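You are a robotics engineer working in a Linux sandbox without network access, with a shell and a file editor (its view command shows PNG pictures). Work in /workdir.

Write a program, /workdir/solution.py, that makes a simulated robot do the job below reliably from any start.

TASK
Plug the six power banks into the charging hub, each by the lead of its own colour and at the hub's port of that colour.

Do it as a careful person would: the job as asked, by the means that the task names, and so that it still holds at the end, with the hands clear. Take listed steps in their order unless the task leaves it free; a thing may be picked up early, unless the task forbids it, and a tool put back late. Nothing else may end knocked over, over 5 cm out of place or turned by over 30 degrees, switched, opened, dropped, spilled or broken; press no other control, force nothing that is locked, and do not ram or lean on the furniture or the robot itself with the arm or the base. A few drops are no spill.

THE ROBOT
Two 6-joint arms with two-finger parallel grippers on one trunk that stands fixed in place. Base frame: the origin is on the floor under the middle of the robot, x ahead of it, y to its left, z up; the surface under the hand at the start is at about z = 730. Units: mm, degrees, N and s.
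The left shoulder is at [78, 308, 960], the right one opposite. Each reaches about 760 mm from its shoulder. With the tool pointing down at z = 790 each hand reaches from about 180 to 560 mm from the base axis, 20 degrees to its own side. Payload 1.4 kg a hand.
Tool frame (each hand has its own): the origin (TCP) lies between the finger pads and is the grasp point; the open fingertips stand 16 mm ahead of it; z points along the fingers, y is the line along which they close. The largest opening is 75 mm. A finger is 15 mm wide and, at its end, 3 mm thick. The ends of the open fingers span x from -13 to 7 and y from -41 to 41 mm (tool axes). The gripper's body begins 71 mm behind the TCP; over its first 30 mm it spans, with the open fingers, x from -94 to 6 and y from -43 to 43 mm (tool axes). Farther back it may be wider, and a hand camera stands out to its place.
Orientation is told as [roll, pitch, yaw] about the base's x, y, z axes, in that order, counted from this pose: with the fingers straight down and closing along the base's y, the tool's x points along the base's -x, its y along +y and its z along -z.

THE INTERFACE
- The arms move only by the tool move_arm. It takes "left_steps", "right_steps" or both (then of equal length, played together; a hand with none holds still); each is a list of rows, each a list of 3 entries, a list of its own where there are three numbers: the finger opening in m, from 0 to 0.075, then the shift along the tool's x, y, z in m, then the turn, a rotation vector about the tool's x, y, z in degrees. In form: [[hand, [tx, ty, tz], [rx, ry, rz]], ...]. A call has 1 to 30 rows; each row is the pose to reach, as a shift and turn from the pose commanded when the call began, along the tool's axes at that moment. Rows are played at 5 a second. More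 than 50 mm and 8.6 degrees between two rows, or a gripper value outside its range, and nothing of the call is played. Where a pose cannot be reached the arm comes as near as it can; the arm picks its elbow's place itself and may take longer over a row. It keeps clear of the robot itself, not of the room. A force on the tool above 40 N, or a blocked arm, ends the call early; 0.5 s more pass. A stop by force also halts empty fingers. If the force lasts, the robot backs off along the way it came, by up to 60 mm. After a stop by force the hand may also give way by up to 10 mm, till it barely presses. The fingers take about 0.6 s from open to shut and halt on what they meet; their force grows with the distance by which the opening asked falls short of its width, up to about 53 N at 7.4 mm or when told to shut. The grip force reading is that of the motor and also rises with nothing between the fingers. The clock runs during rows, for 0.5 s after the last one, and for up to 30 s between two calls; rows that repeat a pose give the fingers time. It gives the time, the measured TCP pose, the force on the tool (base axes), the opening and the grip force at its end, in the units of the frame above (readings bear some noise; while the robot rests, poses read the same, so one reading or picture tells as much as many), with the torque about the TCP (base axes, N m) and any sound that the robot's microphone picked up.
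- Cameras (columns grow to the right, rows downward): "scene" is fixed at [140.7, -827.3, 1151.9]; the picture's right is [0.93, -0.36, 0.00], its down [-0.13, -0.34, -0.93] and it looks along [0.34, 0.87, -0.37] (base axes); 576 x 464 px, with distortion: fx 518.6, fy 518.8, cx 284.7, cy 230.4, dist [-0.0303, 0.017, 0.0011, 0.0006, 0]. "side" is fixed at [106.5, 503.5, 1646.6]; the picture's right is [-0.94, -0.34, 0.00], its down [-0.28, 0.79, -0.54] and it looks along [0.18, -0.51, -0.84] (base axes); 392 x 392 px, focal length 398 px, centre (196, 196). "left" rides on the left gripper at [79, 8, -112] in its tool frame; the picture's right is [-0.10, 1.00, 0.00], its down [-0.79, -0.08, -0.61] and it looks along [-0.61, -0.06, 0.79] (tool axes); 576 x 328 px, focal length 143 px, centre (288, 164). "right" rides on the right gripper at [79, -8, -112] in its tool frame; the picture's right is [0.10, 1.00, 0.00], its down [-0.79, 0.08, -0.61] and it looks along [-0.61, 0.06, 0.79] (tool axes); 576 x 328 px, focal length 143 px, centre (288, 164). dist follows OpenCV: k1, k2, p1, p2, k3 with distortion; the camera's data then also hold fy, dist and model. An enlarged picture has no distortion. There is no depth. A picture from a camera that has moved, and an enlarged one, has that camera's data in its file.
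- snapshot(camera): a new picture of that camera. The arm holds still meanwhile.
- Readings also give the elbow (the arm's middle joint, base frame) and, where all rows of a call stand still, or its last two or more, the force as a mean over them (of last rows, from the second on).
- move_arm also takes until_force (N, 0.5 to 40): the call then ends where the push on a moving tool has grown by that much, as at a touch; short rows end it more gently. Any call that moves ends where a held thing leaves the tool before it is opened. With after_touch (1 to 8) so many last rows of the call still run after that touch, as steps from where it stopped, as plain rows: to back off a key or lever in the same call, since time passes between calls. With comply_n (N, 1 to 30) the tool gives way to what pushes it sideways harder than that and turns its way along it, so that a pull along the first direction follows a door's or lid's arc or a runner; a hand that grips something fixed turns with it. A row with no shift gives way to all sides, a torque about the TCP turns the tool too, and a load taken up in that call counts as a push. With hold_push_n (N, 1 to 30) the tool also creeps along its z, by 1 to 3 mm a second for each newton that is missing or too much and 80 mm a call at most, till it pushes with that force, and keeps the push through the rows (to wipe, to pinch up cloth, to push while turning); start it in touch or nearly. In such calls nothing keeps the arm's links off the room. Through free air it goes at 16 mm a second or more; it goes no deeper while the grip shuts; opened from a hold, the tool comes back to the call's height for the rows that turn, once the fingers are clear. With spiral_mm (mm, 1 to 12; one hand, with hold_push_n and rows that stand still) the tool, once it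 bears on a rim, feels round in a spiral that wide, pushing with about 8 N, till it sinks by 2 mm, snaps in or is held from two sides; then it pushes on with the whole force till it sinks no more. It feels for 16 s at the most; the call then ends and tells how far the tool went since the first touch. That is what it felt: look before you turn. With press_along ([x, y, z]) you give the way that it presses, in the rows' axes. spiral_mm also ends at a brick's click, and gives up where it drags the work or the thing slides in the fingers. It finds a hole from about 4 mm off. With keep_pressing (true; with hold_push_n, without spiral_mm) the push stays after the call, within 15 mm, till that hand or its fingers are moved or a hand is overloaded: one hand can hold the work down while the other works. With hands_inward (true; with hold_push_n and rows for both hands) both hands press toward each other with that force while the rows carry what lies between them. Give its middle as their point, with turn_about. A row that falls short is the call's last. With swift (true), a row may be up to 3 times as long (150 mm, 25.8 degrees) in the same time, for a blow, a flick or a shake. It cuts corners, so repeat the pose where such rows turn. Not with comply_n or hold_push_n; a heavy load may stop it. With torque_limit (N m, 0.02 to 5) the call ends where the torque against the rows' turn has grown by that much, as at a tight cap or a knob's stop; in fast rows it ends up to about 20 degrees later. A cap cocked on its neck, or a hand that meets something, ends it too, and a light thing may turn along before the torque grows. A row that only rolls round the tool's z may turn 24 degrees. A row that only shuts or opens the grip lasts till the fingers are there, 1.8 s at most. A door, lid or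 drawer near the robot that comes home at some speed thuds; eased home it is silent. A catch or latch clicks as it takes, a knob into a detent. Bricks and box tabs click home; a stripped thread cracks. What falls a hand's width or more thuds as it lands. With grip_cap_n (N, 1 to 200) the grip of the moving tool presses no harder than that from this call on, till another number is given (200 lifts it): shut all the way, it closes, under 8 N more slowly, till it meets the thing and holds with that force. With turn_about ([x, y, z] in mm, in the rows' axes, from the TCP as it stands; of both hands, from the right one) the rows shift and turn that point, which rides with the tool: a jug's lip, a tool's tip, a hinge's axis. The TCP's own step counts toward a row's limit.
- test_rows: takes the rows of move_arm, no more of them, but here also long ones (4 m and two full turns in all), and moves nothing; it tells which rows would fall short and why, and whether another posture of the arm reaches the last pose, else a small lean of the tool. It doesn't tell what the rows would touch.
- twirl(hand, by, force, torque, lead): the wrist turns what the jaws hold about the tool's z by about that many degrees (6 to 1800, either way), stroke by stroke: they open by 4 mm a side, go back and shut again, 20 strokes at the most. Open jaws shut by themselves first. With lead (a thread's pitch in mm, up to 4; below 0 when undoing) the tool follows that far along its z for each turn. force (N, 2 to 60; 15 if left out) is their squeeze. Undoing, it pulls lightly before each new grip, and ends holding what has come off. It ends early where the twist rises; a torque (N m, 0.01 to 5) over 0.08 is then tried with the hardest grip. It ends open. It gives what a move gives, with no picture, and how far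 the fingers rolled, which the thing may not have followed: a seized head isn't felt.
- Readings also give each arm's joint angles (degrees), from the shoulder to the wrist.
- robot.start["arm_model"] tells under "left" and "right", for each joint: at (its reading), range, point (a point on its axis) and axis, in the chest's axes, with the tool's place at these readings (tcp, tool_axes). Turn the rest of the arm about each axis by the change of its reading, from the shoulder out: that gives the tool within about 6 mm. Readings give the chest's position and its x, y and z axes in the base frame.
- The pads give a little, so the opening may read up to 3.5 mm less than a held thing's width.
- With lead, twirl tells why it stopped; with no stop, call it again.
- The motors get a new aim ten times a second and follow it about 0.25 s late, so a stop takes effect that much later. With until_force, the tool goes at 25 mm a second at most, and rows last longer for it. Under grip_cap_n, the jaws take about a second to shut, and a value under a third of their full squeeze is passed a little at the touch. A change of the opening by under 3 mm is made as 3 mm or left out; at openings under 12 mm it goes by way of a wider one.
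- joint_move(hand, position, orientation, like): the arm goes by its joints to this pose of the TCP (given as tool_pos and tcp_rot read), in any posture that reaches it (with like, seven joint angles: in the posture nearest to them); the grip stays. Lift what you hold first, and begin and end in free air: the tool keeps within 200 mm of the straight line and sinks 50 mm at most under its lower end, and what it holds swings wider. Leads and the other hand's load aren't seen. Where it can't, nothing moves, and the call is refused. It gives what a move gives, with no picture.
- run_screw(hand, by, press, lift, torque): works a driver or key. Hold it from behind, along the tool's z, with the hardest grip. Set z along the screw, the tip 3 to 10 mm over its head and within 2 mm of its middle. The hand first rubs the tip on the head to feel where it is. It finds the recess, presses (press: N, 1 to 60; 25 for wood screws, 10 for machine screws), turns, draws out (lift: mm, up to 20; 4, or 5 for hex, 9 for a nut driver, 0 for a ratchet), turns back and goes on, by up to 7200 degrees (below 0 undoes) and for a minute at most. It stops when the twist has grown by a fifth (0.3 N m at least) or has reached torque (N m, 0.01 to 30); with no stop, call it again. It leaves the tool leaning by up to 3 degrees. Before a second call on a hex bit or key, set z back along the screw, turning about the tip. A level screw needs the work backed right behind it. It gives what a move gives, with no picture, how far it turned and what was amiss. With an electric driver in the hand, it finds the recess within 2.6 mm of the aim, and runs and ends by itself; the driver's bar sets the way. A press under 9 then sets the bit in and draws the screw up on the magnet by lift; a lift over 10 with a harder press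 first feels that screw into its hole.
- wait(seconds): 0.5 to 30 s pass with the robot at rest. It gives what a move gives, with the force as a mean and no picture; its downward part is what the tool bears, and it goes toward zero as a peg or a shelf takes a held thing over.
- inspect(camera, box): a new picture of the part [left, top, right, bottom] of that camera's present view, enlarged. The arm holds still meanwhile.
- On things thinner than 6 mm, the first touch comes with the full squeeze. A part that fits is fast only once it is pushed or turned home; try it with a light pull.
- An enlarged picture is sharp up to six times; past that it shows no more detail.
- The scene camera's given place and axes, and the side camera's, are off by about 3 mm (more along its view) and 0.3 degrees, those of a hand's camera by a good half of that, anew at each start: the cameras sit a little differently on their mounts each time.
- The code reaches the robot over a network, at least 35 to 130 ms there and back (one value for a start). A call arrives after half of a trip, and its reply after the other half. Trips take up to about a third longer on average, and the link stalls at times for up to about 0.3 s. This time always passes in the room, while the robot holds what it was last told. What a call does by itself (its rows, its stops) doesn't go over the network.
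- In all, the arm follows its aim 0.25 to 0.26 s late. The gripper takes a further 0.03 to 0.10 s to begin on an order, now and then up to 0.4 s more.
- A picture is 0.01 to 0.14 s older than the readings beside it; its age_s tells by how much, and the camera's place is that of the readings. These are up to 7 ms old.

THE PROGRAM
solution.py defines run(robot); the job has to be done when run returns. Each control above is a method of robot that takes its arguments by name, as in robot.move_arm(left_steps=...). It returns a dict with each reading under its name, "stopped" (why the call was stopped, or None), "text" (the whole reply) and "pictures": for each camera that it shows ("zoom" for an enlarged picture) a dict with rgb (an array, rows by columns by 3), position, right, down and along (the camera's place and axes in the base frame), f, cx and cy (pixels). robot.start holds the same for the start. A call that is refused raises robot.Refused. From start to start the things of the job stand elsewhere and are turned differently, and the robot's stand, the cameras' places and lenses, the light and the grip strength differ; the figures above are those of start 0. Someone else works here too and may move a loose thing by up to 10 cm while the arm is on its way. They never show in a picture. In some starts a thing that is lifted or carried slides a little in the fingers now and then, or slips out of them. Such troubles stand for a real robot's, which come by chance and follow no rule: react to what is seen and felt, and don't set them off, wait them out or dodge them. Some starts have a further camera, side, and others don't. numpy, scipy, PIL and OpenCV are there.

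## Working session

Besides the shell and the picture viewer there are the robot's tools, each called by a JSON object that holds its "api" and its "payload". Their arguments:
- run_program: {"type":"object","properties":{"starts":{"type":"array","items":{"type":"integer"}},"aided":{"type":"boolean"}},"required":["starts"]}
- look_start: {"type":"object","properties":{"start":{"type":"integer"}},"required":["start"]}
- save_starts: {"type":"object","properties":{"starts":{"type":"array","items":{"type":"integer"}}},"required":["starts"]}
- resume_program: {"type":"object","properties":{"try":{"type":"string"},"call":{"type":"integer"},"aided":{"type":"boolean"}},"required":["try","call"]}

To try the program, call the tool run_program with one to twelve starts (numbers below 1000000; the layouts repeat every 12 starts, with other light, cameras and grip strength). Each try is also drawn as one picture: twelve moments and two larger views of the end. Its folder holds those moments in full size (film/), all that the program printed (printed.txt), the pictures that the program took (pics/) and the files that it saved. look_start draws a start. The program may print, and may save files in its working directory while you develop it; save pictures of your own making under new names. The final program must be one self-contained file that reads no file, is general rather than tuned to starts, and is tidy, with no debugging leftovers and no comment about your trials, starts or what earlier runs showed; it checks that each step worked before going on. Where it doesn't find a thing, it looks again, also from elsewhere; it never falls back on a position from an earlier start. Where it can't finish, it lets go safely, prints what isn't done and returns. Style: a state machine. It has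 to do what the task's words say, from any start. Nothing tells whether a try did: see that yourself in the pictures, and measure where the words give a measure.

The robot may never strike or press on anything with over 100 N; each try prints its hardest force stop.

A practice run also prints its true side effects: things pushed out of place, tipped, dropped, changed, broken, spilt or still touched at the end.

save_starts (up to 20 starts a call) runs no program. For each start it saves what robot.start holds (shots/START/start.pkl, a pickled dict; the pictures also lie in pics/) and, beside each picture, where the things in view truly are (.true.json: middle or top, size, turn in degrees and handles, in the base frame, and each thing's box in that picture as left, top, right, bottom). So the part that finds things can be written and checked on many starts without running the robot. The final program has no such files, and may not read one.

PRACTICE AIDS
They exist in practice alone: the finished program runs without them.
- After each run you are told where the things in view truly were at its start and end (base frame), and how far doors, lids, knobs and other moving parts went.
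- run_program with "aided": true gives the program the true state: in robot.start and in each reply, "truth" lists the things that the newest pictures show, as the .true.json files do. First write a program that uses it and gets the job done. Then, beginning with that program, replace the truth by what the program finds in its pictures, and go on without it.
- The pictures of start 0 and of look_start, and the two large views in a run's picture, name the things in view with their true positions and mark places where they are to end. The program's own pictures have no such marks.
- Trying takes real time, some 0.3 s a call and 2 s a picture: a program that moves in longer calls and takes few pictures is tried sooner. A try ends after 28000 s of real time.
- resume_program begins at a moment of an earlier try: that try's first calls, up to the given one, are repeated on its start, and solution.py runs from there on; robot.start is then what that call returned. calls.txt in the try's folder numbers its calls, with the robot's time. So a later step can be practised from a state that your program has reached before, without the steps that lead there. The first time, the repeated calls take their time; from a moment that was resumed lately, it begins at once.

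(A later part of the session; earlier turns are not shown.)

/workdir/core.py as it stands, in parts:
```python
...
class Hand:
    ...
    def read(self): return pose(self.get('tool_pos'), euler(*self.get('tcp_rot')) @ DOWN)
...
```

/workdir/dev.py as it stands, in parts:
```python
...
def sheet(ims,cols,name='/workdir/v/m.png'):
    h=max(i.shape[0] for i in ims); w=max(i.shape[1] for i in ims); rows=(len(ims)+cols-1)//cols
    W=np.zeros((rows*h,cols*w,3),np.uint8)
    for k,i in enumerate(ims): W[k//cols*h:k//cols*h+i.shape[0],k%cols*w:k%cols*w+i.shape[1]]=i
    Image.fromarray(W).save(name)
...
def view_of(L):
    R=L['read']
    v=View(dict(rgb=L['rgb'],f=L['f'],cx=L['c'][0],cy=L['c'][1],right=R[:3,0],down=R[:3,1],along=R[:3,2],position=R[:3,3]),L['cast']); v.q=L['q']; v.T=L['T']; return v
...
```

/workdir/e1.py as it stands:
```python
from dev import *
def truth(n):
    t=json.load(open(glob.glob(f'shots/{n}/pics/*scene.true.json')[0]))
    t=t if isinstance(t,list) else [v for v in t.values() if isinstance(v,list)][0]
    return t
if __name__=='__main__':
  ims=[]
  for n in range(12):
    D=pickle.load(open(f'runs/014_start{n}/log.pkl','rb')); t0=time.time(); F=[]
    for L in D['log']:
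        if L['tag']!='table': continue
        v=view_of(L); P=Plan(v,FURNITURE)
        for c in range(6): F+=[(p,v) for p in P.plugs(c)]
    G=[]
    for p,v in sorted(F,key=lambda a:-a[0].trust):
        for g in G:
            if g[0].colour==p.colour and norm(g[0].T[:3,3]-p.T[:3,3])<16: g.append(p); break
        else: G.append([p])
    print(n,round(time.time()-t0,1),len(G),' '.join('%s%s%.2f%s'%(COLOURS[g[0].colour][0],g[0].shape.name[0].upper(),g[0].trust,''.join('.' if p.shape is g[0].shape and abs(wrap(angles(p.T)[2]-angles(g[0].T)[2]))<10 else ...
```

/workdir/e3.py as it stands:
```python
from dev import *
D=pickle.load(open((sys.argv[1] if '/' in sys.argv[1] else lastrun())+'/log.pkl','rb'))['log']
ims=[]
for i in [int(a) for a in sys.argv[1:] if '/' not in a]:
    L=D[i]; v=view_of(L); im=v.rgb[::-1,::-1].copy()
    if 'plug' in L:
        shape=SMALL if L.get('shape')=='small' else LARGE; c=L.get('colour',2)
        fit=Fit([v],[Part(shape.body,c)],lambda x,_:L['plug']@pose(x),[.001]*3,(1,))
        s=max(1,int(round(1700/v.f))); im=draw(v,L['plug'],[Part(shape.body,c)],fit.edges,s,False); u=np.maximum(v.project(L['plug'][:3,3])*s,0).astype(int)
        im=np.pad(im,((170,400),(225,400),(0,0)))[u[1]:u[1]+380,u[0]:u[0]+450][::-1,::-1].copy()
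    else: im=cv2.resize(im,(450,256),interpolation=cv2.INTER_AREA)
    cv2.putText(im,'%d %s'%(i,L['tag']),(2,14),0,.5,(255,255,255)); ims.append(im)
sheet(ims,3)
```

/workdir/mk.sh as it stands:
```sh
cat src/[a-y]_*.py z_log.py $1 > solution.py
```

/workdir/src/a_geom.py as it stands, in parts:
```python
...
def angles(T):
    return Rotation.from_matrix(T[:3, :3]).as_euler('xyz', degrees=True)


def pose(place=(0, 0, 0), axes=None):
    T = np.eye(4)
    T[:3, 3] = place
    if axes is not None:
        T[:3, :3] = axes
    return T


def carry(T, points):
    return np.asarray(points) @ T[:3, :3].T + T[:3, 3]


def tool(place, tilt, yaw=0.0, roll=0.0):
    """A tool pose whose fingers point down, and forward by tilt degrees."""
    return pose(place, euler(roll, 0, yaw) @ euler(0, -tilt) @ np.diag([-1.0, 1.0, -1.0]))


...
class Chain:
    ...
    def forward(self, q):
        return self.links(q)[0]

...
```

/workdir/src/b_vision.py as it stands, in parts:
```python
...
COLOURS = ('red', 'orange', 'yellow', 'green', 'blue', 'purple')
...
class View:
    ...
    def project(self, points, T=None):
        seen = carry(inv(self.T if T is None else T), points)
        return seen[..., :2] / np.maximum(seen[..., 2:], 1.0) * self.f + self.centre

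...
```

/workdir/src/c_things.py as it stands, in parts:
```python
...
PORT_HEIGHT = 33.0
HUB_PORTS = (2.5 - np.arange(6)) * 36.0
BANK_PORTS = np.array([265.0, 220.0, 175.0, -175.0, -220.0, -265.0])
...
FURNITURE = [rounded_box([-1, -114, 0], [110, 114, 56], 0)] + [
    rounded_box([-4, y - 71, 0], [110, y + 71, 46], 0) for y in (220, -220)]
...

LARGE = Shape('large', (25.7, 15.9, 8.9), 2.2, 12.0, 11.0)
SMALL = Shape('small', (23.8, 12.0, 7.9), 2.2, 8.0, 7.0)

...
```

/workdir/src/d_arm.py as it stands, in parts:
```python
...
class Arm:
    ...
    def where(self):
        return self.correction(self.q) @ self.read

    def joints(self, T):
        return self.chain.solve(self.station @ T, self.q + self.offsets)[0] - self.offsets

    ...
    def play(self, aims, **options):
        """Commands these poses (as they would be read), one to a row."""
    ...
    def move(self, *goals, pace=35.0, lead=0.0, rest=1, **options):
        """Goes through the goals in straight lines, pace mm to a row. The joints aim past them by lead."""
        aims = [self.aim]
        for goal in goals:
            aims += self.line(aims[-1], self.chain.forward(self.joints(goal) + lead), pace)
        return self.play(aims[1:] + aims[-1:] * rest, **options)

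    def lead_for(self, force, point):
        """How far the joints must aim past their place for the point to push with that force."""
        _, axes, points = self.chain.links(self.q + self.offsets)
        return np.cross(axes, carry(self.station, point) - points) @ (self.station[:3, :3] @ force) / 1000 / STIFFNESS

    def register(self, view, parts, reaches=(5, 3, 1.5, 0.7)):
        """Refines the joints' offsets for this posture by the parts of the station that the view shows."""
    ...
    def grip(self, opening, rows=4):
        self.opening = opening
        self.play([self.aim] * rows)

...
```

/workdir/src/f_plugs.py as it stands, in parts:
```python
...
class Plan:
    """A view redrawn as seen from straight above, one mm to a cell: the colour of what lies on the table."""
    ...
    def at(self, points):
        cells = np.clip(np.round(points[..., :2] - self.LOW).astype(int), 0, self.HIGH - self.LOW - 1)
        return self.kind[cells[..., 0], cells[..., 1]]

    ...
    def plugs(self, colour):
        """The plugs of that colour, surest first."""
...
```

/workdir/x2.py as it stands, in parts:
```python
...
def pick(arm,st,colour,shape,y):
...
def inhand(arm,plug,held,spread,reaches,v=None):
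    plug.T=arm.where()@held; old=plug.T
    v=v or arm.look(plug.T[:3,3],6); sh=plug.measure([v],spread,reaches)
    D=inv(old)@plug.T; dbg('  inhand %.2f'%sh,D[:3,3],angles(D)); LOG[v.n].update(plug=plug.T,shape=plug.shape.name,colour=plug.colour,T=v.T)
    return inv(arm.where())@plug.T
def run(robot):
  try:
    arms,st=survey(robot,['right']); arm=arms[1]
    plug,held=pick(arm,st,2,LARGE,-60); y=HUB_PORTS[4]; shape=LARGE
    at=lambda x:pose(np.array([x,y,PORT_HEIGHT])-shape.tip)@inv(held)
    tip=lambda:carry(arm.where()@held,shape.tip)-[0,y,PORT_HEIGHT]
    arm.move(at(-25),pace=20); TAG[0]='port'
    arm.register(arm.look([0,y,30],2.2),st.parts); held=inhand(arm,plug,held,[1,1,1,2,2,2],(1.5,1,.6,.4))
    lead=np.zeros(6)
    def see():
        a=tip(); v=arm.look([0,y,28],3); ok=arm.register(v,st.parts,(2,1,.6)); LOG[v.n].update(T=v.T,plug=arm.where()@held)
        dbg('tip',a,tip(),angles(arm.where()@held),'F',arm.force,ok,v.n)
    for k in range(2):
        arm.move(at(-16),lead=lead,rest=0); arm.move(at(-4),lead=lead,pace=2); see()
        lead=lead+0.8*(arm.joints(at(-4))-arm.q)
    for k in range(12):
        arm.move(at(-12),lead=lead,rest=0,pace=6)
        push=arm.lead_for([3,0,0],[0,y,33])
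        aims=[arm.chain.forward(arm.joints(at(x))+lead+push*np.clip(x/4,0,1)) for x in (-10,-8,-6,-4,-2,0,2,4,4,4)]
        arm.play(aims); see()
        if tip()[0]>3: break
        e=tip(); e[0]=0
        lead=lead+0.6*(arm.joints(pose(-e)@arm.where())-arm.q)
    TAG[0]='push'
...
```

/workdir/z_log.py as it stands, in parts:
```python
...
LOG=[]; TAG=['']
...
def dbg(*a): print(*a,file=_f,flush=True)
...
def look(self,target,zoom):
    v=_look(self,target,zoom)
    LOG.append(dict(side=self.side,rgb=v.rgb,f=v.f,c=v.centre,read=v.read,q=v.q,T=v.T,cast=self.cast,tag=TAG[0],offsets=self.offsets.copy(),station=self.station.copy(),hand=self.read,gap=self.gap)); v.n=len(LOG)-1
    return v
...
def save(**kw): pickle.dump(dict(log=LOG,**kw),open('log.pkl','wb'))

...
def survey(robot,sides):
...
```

View /workdir/v/m.png

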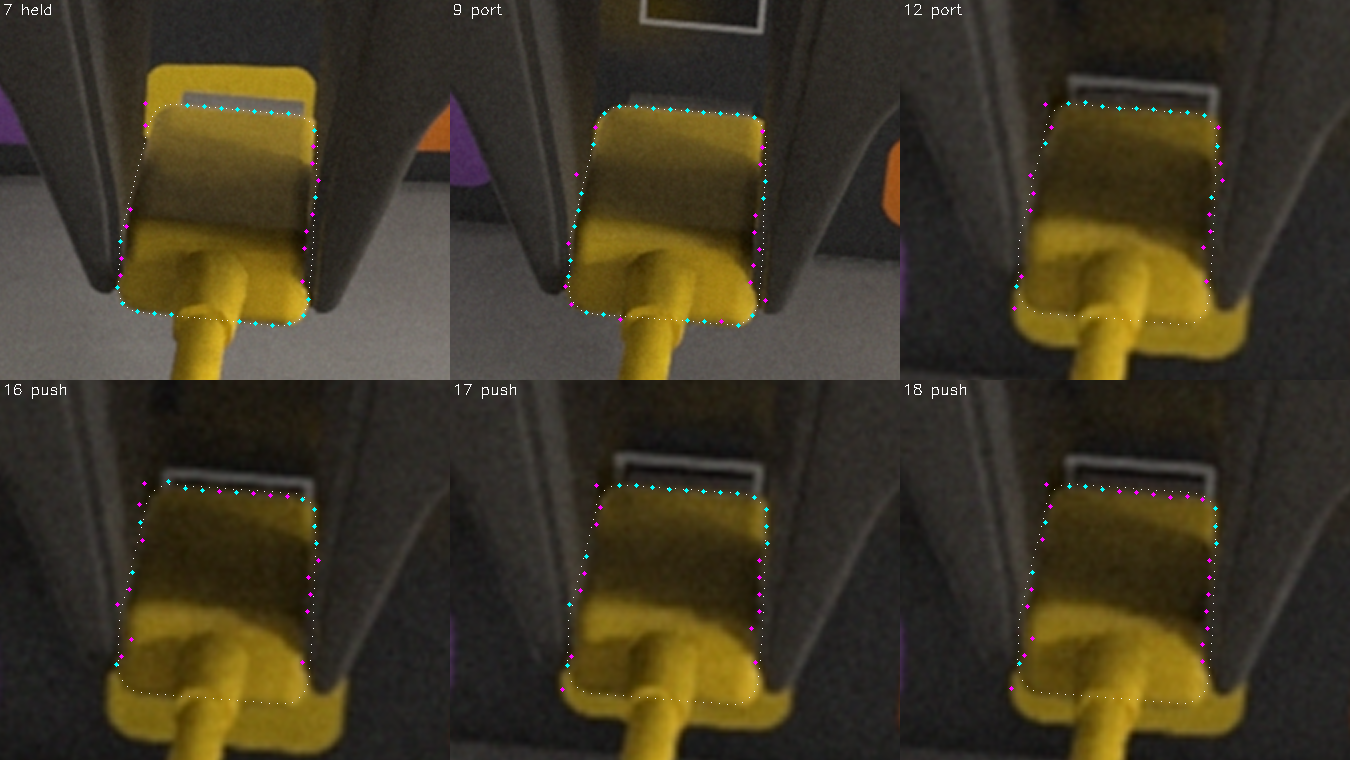

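```bash
cd /workdir && cat > e4.py <<'EOF'
from dev import *
acc={LARGE:[],SMALL:[]}
for n in range(12):
    D=pickle.load(open(f'runs/014_start{n}/log.pkl','rb'))
    for L in D['log']:
        if L['tag']!='table': continue
        v=view_of(L); P=Plan(v,FURNITURE)
        for c in range(6):
            for p in P.plugs(c):
                if p.trust<1.45 or abs(p.T[1,3]-v.T[1,3])>70: continue
                U,W=np.meshgrid(np.arange(-30,30,.1),np.arange(-12,12,.1))
                X=carry(p.T,np.stack([U,W,0*U+1.5],-1)); im=cv2.remap((v.rgb/L['cast']).astype(np.float32),v.project(X).astype(np.float32),None,cv2.INTER_CUBIC)
                g=np.median(im[:20,450:],axis=(0,1)); im=im/g
                acc[p.shape].append(np.dstack([abs(im.mean(2)-1),im.max(2)-im.min(2),im.mean(2)*0.5]))
ims=[]
for s in acc:
    m=np.mean(acc[s],0); print(len(acc[s]))
    for k,g in ((0,600),(1,200)):
        im=np.clip(m[...,k]*g,0,255).astype(np.uint8); im=np.dstack([im]*3)
        for x in range(0,600,50): im[:12,x]=[255,0,0]
        ims.append(im)
    print((m[100:140,400:580:5,0].mean(0)*100).round())
sheet(ims,2)
EOF
python3 e4.py
```

```text
22
[23. 23. 23. 25. 27. 28. 22. 15. 11. 10. 10. 10. 10. 10. 11. 11. 11. 11. 12. 12. 12. 13. 13. 12. 11. 15. 16. 15. 14. 12. 11. 10.  8.  8.  7.  6.]
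34
[20. 21. 23. 23. 17. 11. 10. 10. 10.  9.  9.  9. 10. 10. 11. 10.  7.  7.  9.  9.  8.  7.  6.  5.  5.  4.  4.  3.  3.  2.  2.  2.  2.  2.  2.  2.]
```

View /workdir/v/m.png

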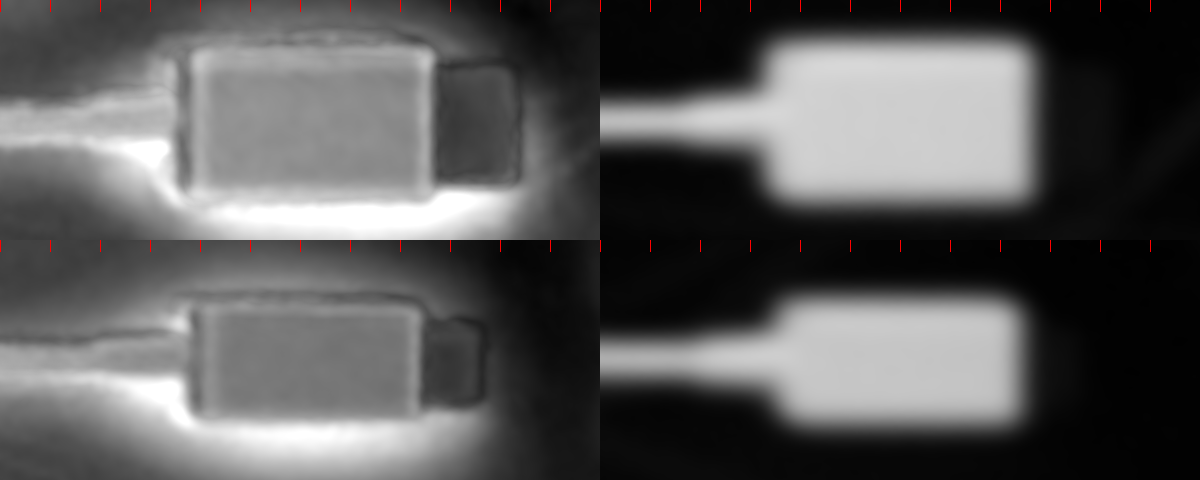

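```bash
cd /workdir && sed -i "s/2.2, 12.0, 11.0)/2.2, 9.0, 8.5)/; s/2.2, 8.0, 7.0)/2.2, 6.5, 6.0)/" src/c_things.py && python3 - <<'EOF'
s=open('x2.py').read()
a=s.index("    for k in range(12):"); b=s.index("  finally")
s=s[:a]+'''    for k in range(14):
        arm.move(at(-12),lead=lead,rest=0,pace=6)
        push=arm.lead_for([2,0,0],[0,y,33])
        aims=[arm.chain.forward(arm.joints(at(x))+lead+push*np.clip(x/4,0,1)) for x in (-10,-8,-6,-4,-2,0,2,4,4,4)]
        arm.play(aims); see()
        if tip()[0]>3: break
        e=tip(); e[0]=0
        lead=lead+0.6*(arm.joints(pose(-e)@arm.where())-arm.q)
    TAG[0]='push'
    for F in (4,6,8,11,14,17,20,23):
        x=tip()[0]; kw={}
        if F>8: kw=dict(hold_push_n=F,press_along=(inv(arm.aim)@arm.station)[:3,0].tolist())
        arm.move(at(x+1),lead=lead+arm.lead_for([F,0,0],[0,y,33]),pace=6,rest=2,**kw); dbg('F',F); see()
        if arm.stopped or tip()[0]>9: break
    if not arm.stopped: arm.move(at(min(tip()[0],8.5)),lead=lead,pace=15,rest=2); see()
    arm.grip(30); arm.move(pose([-10,0,60])@arm.where()); arm.look([-10,y,33],6)
'''+s[b:]
open('x2.py','w').write(s)
EOF
sh mk.sh x2.py
```

```text
(no output)
```

{"api": "run_program", "payload": {"starts": [0]}}

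```text
start 0: the program ran to its end; ended at 116 s after 85 calls; force stops 0; side effects: none; picture: runs/016_start0/film.png
truly, at the start (base frame, mm): orange lead middle [355.0, 100.0, 732.0]; orange large plug middle [474.0, 134.0, 734.0], turned -64.0 degrees; orange small plug middle [455.0, 173.0, 734.0], turned -64.0 degrees; red lead middle [349.0, 65.0, 732.0]; red large plug middle [472.0, 85.0, 734.0], turned -91.0 degrees; red small plug middle [471.0, 41.0, 734.0], turned -91.0 degrees; blue lead middle [361.0, 6.0, 732.0]; blue large plug middle [473.0, -48.0, 734.0], turned -105.0 degrees; blue small plug middle [484.0, -5.0, 734.0], turned -105.0 degrees; yellow lead middle [329.0, -140.0, 732.0]; yellow large plug middle [453.0, -140.0, 734.0], turned -100.0 degrees; yellow small plug middle [445.0, -183.0, 734.0], turned -100.0 degrees; purple lead middle [292.0, -216.0, 732.0]; purple large plug middle [400.0, -277.0, 734.0], turned -109.0 degrees; purple small plug middle [414.0, -236.0, 734.0], turned -109.0 degrees; green lead middle [317.0, -361.0, 732.0]
truly, at the end (base frame, mm): orange lead middle [355.0, 100.0, 732.0]; orange large plug middle [474.0, 134.0, 734.0], turned -64.0 degrees; orange small plug middle [455.0, 173.0, 734.0], turned -64.0 degrees; red lead middle [349.0, 65.0, 732.0]; red large plug middle [472.0, 85.0, 734.0], turned -91.0 degrees; red small plug middle [471.0, 41.0, 734.0], turned -91.0 degrees; blue lead middle [361.0, 6.0, 732.0]; blue large plug middle [473.0, -48.0, 734.0], turned -105.0 degrees; blue small plug middle [484.0, -5.0, 734.0], turned -105.0 degrees; yellow lead middle [381.0, -142.0, 739.0]; yellow large plug middle [517.0, -154.0, 764.0], turned -90.0 degrees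; yellow small plug middle [469.0, -200.0, 734.0], turned -96.0 degrees; purple lead middle [292.0, -216.0, 732.0]; purple large plug middle [400.0, -277.0, 734.0], turned -109.0 degrees; purple small plug middle [414.0, -236.0, 734.0], turned -109.0 degrees; green lead middle [317.0, -361.0, 732.0]
```

```bash
cd /workdir && cat $(ls -d runs/* | tail -1)/out.txt
```

```text
hover True 0.9215686274509803 [-78.06 -39.89   4.46] [-78.5  -39.27   5.36] [-0.84 -0.41 -9.92]
  err [ 2.88 -0.63  4.41]
  err [ 1.35 -0.21  1.13]
  down [ 0.08 -0.13  0.67] [-1.66 -1.16  5.7 ]
  gap 14.7 [ 0.81 -0.12  0.97]
  inhand 0.66 [ 0.34 -1.25 -0.11] [ 0.28 -0.78  0.03]
  inhand 0.73 [-0.24 -0.12  0.14] [0.13 0.19 0.55]
tip [-4.81  1.21  2.47] [-5.2   0.41  2.11] [ 0.05 -0.27 -0.  ] F [-2.2   0.02  1.8 ] True 10
tip [-3.9   0.68  1.22] [-3.66  0.46  1.29] [ 0.05 -0.27 -0.08] F [-2.09 -0.47  1.3 ] True 11
tip [ 2.5  -0.29  1.32] [1.52 0.1  1.  ] [-0.38  0.46 -0.07] F [-6.18 -1.24  1.68] True 12
tip [ 1.85 -0.01  0.88] [ 2.05 -0.13  0.85] [-0.18  0.22  0.18] F [-6.27 -0.85  1.49] True 13
tip [2.23 0.5  0.02] [ 2.12  0.28 -0.08] [-0.1   0.37  0.03] F [-6.75 -0.91  2.73] True 14
tip [ 1.81 -0.21  0.18] [ 1.5  -0.02  0.22] [-0.15  0.5   0.09] F [-5.82 -0.96  2.93] True 15
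tip [ 1.37 -0.22 -0.4 ] [ 1.47 -0.18 -0.53] [-0.18  0.57  0.1 ] F [-6.51 -0.87  1.57] True 16
tip [ 1.39 -0.29 -0.19] [ 1.38 -0.26 -0.17] [-0.16  0.48  0.08] F [-5.65 -0.71  1.86] True 17
tip [ 1.58  0.   -0.11] [ 1.63 -0.07 -0.11] [-0.    0.49  0.07] F [-6.34 -1.34  1.02] True 18
tip [ 0.89 -0.46 -0.18] [ 0.69 -0.5  -0.13] [-0.3   0.77 -0.08] F [-5.29 -0.66  2.12] True 19
tip [ 1.21  0.   -0.2 ] [ 1.52 -0.01 -0.24] [-0.21  0.67 -0.14] F [-6.4  -1.26  2.11] True 20
tip [ 1.76 -0.14 -0.05] [ 1.66  0.12 -0.21] [-0.28  0.47  0.04] F [-4.89 -0.47  0.38] True 21
tip [ 1.33 -0.22 -0.17] [ 1.31 -0.21 -0.01] [-0.18  0.59  0.09] F [-6.55 -1.07  1.5 ] True 22
tip [ 1.3   0.08 -0.13] [ 1.32  0.11 -0.13] [ 0.01  0.59 -0.01] F [-5.95 -1.24  1.19] True 23
tip [ 1.12  0.1  -0.1 ] [ 1.18 -0.07 -0.15] [-0.16  0.59  0.11] F [-5.05 -0.61  1.06] True 24
tip [ 1.08 -0.23 -0.25] [ 1.09 -0.37 -0.31] [-0.11  0.57 -0.11] F [-6.1  -1.15  1.59] True 25
F 4
tip [ 2.04 -0.32  0.16] [ 1.46 -0.22 -0.38] [-0.09  0.52 -0.02] F [-4.25 -0.48  0.29] True 26
F 6
tip [ 2.81 -0.28  0.07] [ 2.13 -0.16 -0.45] [-0.06  0.46  0.12] F [-6.71 -0.66  0.09] True 27
F 8
tip [ 2.99 -0.32  0.23] [ 2.31 -0.26 -0.02] [-0.05  0.35  0.  ] F [-8.76 -0.67  0.25] True 28
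F 11
tip [ 5.67 -0.18  0.14] [ 4.56  0.38 -0.27] [-0.25  0.99  0.07] F [-16.73  -2.     1.67] True 29
   ! 112.0 stopped in row 8 (right hand): the arm was blocked; the commanded pose is now the measured one {'heard': 'snap'}
F 14
tip [ 5.66  1.9  -1.88] [ 8.92  0.23 -0.44] [-0.11  2.26  0.39] F [-18.02  -1.58   3.64] True 30
```

```bash
cd /workdir && python3 - <<'EOF'
s=open('x2.py').read()
a=s.index("def run(robot):")
s=s[:a]+'''def plug_in(arm,st,colour,shape,y,ylook,off=(0,0)):
    dbg('=====',COLOURS[colour],shape.name)
    plug,held=pick(arm,st,colour,shape,ylook)
    at=lambda x:pose(np.array([x,y+off[0],PORT_HEIGHT+off[1]])-shape.tip)@inv(held)
    tip=lambda:carry(arm.where()@held,shape.tip)-[0,y,PORT_HEIGHT]
    arm.move(pose([0,0,20])@at(-45),at(-25),pace=20); TAG[0]='port'
    arm.register(arm.look([0,y,30],2.2),st.parts); held=inhand(arm,plug,held,[1,1,1,2,2,2],(1.5,1,.6,.4))
    lead=np.zeros(6)
    def see():
        a=tip(); v=arm.look([0,y,28],3); ok=arm.register(v,st.parts,(2,1,.6)); LOG[v.n].update(T=v.T,plug=arm.where()@held,shape=shape.name,colour=colour)
        dbg('tip',tip(),angles(arm.where()@held),'F',np.array(arm.reply[arm.side+'_ft_force']),ok,v.n)
    arm.move(at(-16),lead=lead,rest=0); arm.move(at(-4),lead=lead,pace=2); see()
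    lead=lead+(arm.joints(at(-4))-arm.q)
    for k in range(8):
        arm.move(at(-12),lead=lead,rest=0,pace=6)
        push=arm.lead_for([1,0,0],[0,y,33])
        arm.play([arm.chain.forward(arm.joints(at(x))+lead+push*np.clip(x/2,0,1)) for x in (-10,-8,-6,-4,-2,0,2,2)]); see()
        e=tip()-[0,*off]; e[0]=0
        if abs(e).max()<0.3: break
        lead=lead+0.7*(arm.joints(pose(-e)@arm.where())-arm.q)
    TAG[0]='push'
    for F in (8,11,14,17,20,24):
        q=arm.joints(at(2))+lead; push=arm.lead_for([F,0,0],[0,y,33])
        arm.play([arm.chain.forward(q+push*u) for u in [.2,.4,.55,.7,.8,.9,1,1,1,1,.75,.5,.25,.1,.1]]); dbg('F',F); see()
        if tip()[0]>4: break
    arm.move(at(tip()[0]),lead=lead,pace=15,rest=2); see()
    arm.grip(2*shape.half[1]+10); arm.move(pose([-10,0,60])@arm.where()); arm.look([-10,y,33],6)
def run(robot):
  try:
    arms,st=survey(robot,['right']); arm=arms[1]
    plug_in(arm,st,5,LARGE,HUB_PORTS[3],-160)
    plug_in(arm,st,5,SMALL,BANK_PORTS[5],-160)
    plug_in(arm,st,2,LARGE,HUB_PORTS[4],-60)
    arm.opening=75; arm.move(tool([-120,-120,170],-8)); arm.look([-130,-120,0],1.7)
  finally: save()
'''
open('x2.py','w').write(s)
EOF
sh mk.sh x2.py
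```

```text
(no output)
```

{"api": "run_program", "payload": {"starts": [0]}}

```text
start 0: the program ran to its end; ended at 234 s after 174 calls; force stops 0; side effects: none; picture: runs/017_start0/film.png
truly, at the start (base frame, mm): orange lead middle [355.0, 100.0, 732.0]; orange large plug middle [474.0, 134.0, 734.0], turned -64.0 degrees; orange small plug middle [455.0, 173.0, 734.0], turned -64.0 degrees; red lead middle [349.0, 65.0, 732.0]; red large plug middle [472.0, 85.0, 734.0], turned -91.0 degrees; red small plug middle [471.0, 41.0, 734.0], turned -91.0 degrees; blue lead middle [361.0, 6.0, 732.0]; blue large plug middle [473.0, -48.0, 734.0], turned -105.0 degrees; blue small plug middle [484.0, -5.0, 734.0], turned -105.0 degrees; yellow lead middle [329.0, -140.0, 732.0]; yellow large plug middle [453.0, -140.0, 734.0], turned -100.0 degrees; yellow small plug middle [445.0, -183.0, 734.0], turned -100.0 degrees; purple lead middle [292.0, -216.0, 732.0]; purple large plug middle [400.0, -277.0, 734.0], turned -109.0 degrees; purple small plug middle [414.0, -236.0, 734.0], turned -109.0 degrees; green lead middle [317.0, -361.0, 732.0]
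truly, at the end (base frame, mm): orange lead middle [355.0, 100.0, 732.0]; orange large plug middle [474.0, 134.0, 734.0], turned -64.0 degrees; orange small plug middle [455.0, 173.0, 734.0], turned -64.0 degrees; red lead middle [349.0, 65.0, 732.0]; red large plug middle [472.0, 85.0, 734.0], turned -91.0 degrees; red small plug middle [471.0, 41.0, 734.0], turned -91.0 degrees; blue lead middle [361.0, 6.0, 732.0]; blue large plug middle [473.0, -48.0, 734.0], turned -105.0 degrees; blue small plug middle [484.0, -5.0, 734.0], turned -105.0 degrees; yellow lead middle [380.0, -140.0, 739.0]; yellow large plug middle [517.0, -154.0, 764.0], turned -90.0 degrees; yellow small plug middle [467.0, -195.0, 734.0], turned -94.0 degrees; purple lead middle [460.0, -245.0, 755.0]; purple large plug middle [522.0, -115.0, 747.0], turned 50.0 degrees; purple small plug middle [517.0, -365.0, 764.0], turned -91.0 degrees; green lead middle [317.0, -361.0, 732.0]
```

```bash
cd /workdir && cat $(ls -d runs/* | tail -1)/out.txt
```

```text
===== purple large
hover True 0.84 [-129.34 -177.72    4.37] [-130.62 -176.6     5.21] [ -0.64  -0.51 -19.73]
  err [ 2.19 -0.34  3.15]
  err [ 0.36 -0.39  1.07]
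  down [ 0.58 -0.16  0.96] [-3.28 -0.69  9.9 ]
  gap 14.7 [ 1.41 -0.01  0.95]
  inhand 0.58 [ 0.11 -1.23  0.5 ] [ 1.29  0.24 -0.29]
  inhand 0.55 [-0.06  0.16  0.33] [ 0.16 -1.13 -0.07]
tip [-5.11  0.02  1.93] [-0.01 -0.31 -0.17] F [-2.3 -1.3 -0.1] True 10
tip [-0.29  0.48  1.05] [0.11 0.54 0.41] F [-4.3  0.1  1.8] True 11
tip [0.07 0.63 1.39] [0.17 0.27 0.24] F [-5.  -0.5  1. ] True 12
tip [-0.45 -0.17 -0.63] [0.05 0.58 0.39] F [-3.4 -1.   1. ] True 13
tip [-0.22 -0.08  0.7 ] [-0.15  0.59  0.21] F [-2.2  0.   1.8] True 14
tip [ 0.01 -0.55  0.59] [-0.15  0.57  0.09] F [-5.2 -1.8  2.6] True 15
tip [ 0.08 -0.8  -0.49] [-0.13  0.27  0.17] F [-3.8 -0.7  0.2] True 16
tip [-0.33  0.17 -0.48] [-0.15  0.26  0.27] F [-4.3 -1.1  1. ] True 17
tip [ 0.05  0.52 -0.49] [-0.19  0.78  0.09] F [-1.2  1.2  1. ] True 18
F 8
tip [ 1.48  0.3  -0.65] [-0.15  0.49  0.4 ] F [-1.9  0.5  2. ] True 19
F 11
tip [ 2.81  0.13 -0.74] [-0.31  0.28  0.31] F [-3.5 -0.7  1.1] True 20
F 14
tip [ 3.49  0.08 -0.47] [-0.06  0.21  0.33] F [-3.2  0.   0.5] True 21
F 17
tip [ 4.27  0.04 -0.53] [-0.05  0.04  0.34] F [-2.5  0.6  1.5] True 22
tip [ 3.93 -0.15 -0.66] [-0.07  0.18  0.43] F [-1.6 -1.1  1.4] True 23
===== purple small
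hover True 0.5581395348837209 [ -92.52 -140.6     3.93] [ -93.09 -139.99    4.62] [ -1.04  -1.38 -67.65]
  err [ 0.39 -0.09  3.4 ]
  down [ 1.26 -0.15  1.1 ] [-0.38 -0.81  3.6 ]
  gap 11.3 [-1.38 -1.53  1.2 ]
  inhand 0.50 [ 0.64 -2.64  0.82] [1.72 0.23 0.62]
  inhand 0.58 [ 0.17 -0.36  0.02] [ 0.04 -0.11  0.52]
tip [-5.14 -2.53  2.55] [ 0.2  -0.49  0.12] F [-2.1 -0.5  0.5] True 31
tip [ 0.6   2.31 -0.3 ] [-0.31  0.77  0.03] F [-3.4 -0.7  0.9] True 32
tip [ 0.61  3.1  -0.7 ] [-0.15  0.58 -0.07] F [-4.7  0.7  1. ] True 33
tip [ 0.72 -0.26  0.39] [-0.37  0.42  0.02] F [-4.6  0.3  1.5] True 34
tip [ 0.68 -0.43 -0.77] [-0.29  0.61 -0.04] F [-2.8  1.5  0.2] True 35
tip [ 0.2  -1.01  0.07] [-0.18  0.73  0.09] F [-3.1 -0.1  1.2] True 36
tip [ 0.49 -0.64 -0.36] [-0.18  0.52 -0.06] F [-4.4  0.8  1.4] True 37
tip [ 0.46 -0.18  0.91] [-0.26  0.46 -0.09] F [-3.8  0.2  1.2] True 38
tip [-0.26 -0.7   0.01] [-0.4   0.64 -0.18] F [-4.3  0.1  0.8] True 39
F 8
tip [ 0.96 -0.04 -0.41] [-0.3   0.63 -0.36] F [-4.   1.1  0.1] True 40
F 11
tip [ 1.31  0.12 -0.19] [-0.26  0.39 -0.41] F [-3.1 -0.1  0.5] True 41
F 14
tip [2.39 0.57 0.17] [ 0.07  0.18 -0.29] F [-1.9  0.5 -1.1] True 42
   ! 153.0 None {'heard': 'snap'}
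F 17
tip [6.25 0.98 1.45] [-0.34 -0.43  0.08] F [-2.4 -0.7 -0.4] True 43
tip [5.54 1.03 0.81] [-0.23  0.28 -0.02] F [-3.  0.  0.] True 44
===== yellow large
hover True 0.9215686274509803 [-78.94 -38.35   4.41] [-77.36 -38.33   5.7 ] [ -0.2   -0.2  -17.61]
  err [2.73 0.81 4.62]
  err [1.29 0.44 1.12]
  down [4.14 1.19 1.33] [-0.71  0.18  3.2 ]
  gap 15.0 [ 3.15 -1.49  0.98]
  inhand 0.63 [ 1.37 -1.42  0.42] [0.16 0.43 1.17]
  inhand 0.62 [-0.29 -0.32 -0.2 ] [0.29 1.12 0.4 ]
tip [-15.07  -2.29  -4.33] [-0.63  1.96  0.08] F [-3.9 -0.4  0.9] True 52
tip [-0.7  -1.79 -1.56] [-0.23  0.69  0.07] F [-5.8 -1.   2.4] True 53
tip [-1.13 -3.27 -0.48] [-0.64  0.63 -0.3 ] F [-6.4 -1.2  0.9] True 54
tip [-0.14  1.2   0.69] [-0.35  0.58 -0.09] F [-5.3 -0.9 -0.2] True 55
tip [0.15 1.07 0.7 ] [-0.42  0.36 -0.06] F [-5.1 -2.1 -0.2] True 56
tip [0.45 1.49 0.19] [-0.24  0.26 -0.04] F [-5.7 -1.4  1. ] True 57
tip [0.16 1.68 0.32] [-0.12  0.13  0.21] F [-5.  -0.1 -0.3] True 58
tip [0.43 0.8  0.5 ] [0.07 0.19 0.24] F [-5.9 -0.3  1.6] True 59
tip [0.28 0.76 0.13] [0.06 0.08 0.35] F [-5.7 -1.3  2.4] True 60
F 8
tip [2.47 1.05 0.03] [0.13 0.06 0.4 ] F [-1.9  0.9  3.3] True 61
F 11
tip [ 2.48  1.04 -0.01] [0.21 0.01 0.41] F [-3.3  0.3  1. ] True 62
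F 14
tip [2.98 0.7  0.33] [ 0.29 -0.05  0.48] F [-5.3  0.   1.9] True 63
   ! 226.3 None {'heard': 'snap'}
F 17
tip [7.65 0.93 0.43] [ 0.31 -0.92  0.43] F [-1.6 -0.2 -0.8] True 64
tip [7.76 0.87 0.28] [ 0.26 -0.15  0.56] F [-2.9  0.3 -0.5] True 65
```

```bash
cd /workdir && ls && wc -l src/*.py x2.py z_log.py dev.py e1.py e3.py && cat mk.sh
```

```text
ba.pkl
core.py
dev.py
e1.py
e2.py
e3.py
e4.py
fitlib.py
hue.py
last.sh
lib0.py
mk.sh
mkres.py
mont.py
pics
plot.py
pnp.pkl
r1.py
runs
shots
solution.py
src
start0
t1.py
t2.py
t3.py
t4.py
t5.py
t6.py
t7.py
t8.py
t9.py
v
vis0.py
x1.py
x2.py
z_log.py
   83 src/a_geom.py
  182 src/b_vision.py
   69 src/c_things.py
  100 src/d_arm.py
   55 src/e_survey.py
   87 src/f_plugs.py
   63 x2.py
   38 z_log.py
   26 dev.py
   19 e1.py
   13 e3.py
  735 total
cat src/[a-y]_*.py z_log.py $1 > solution.py
```

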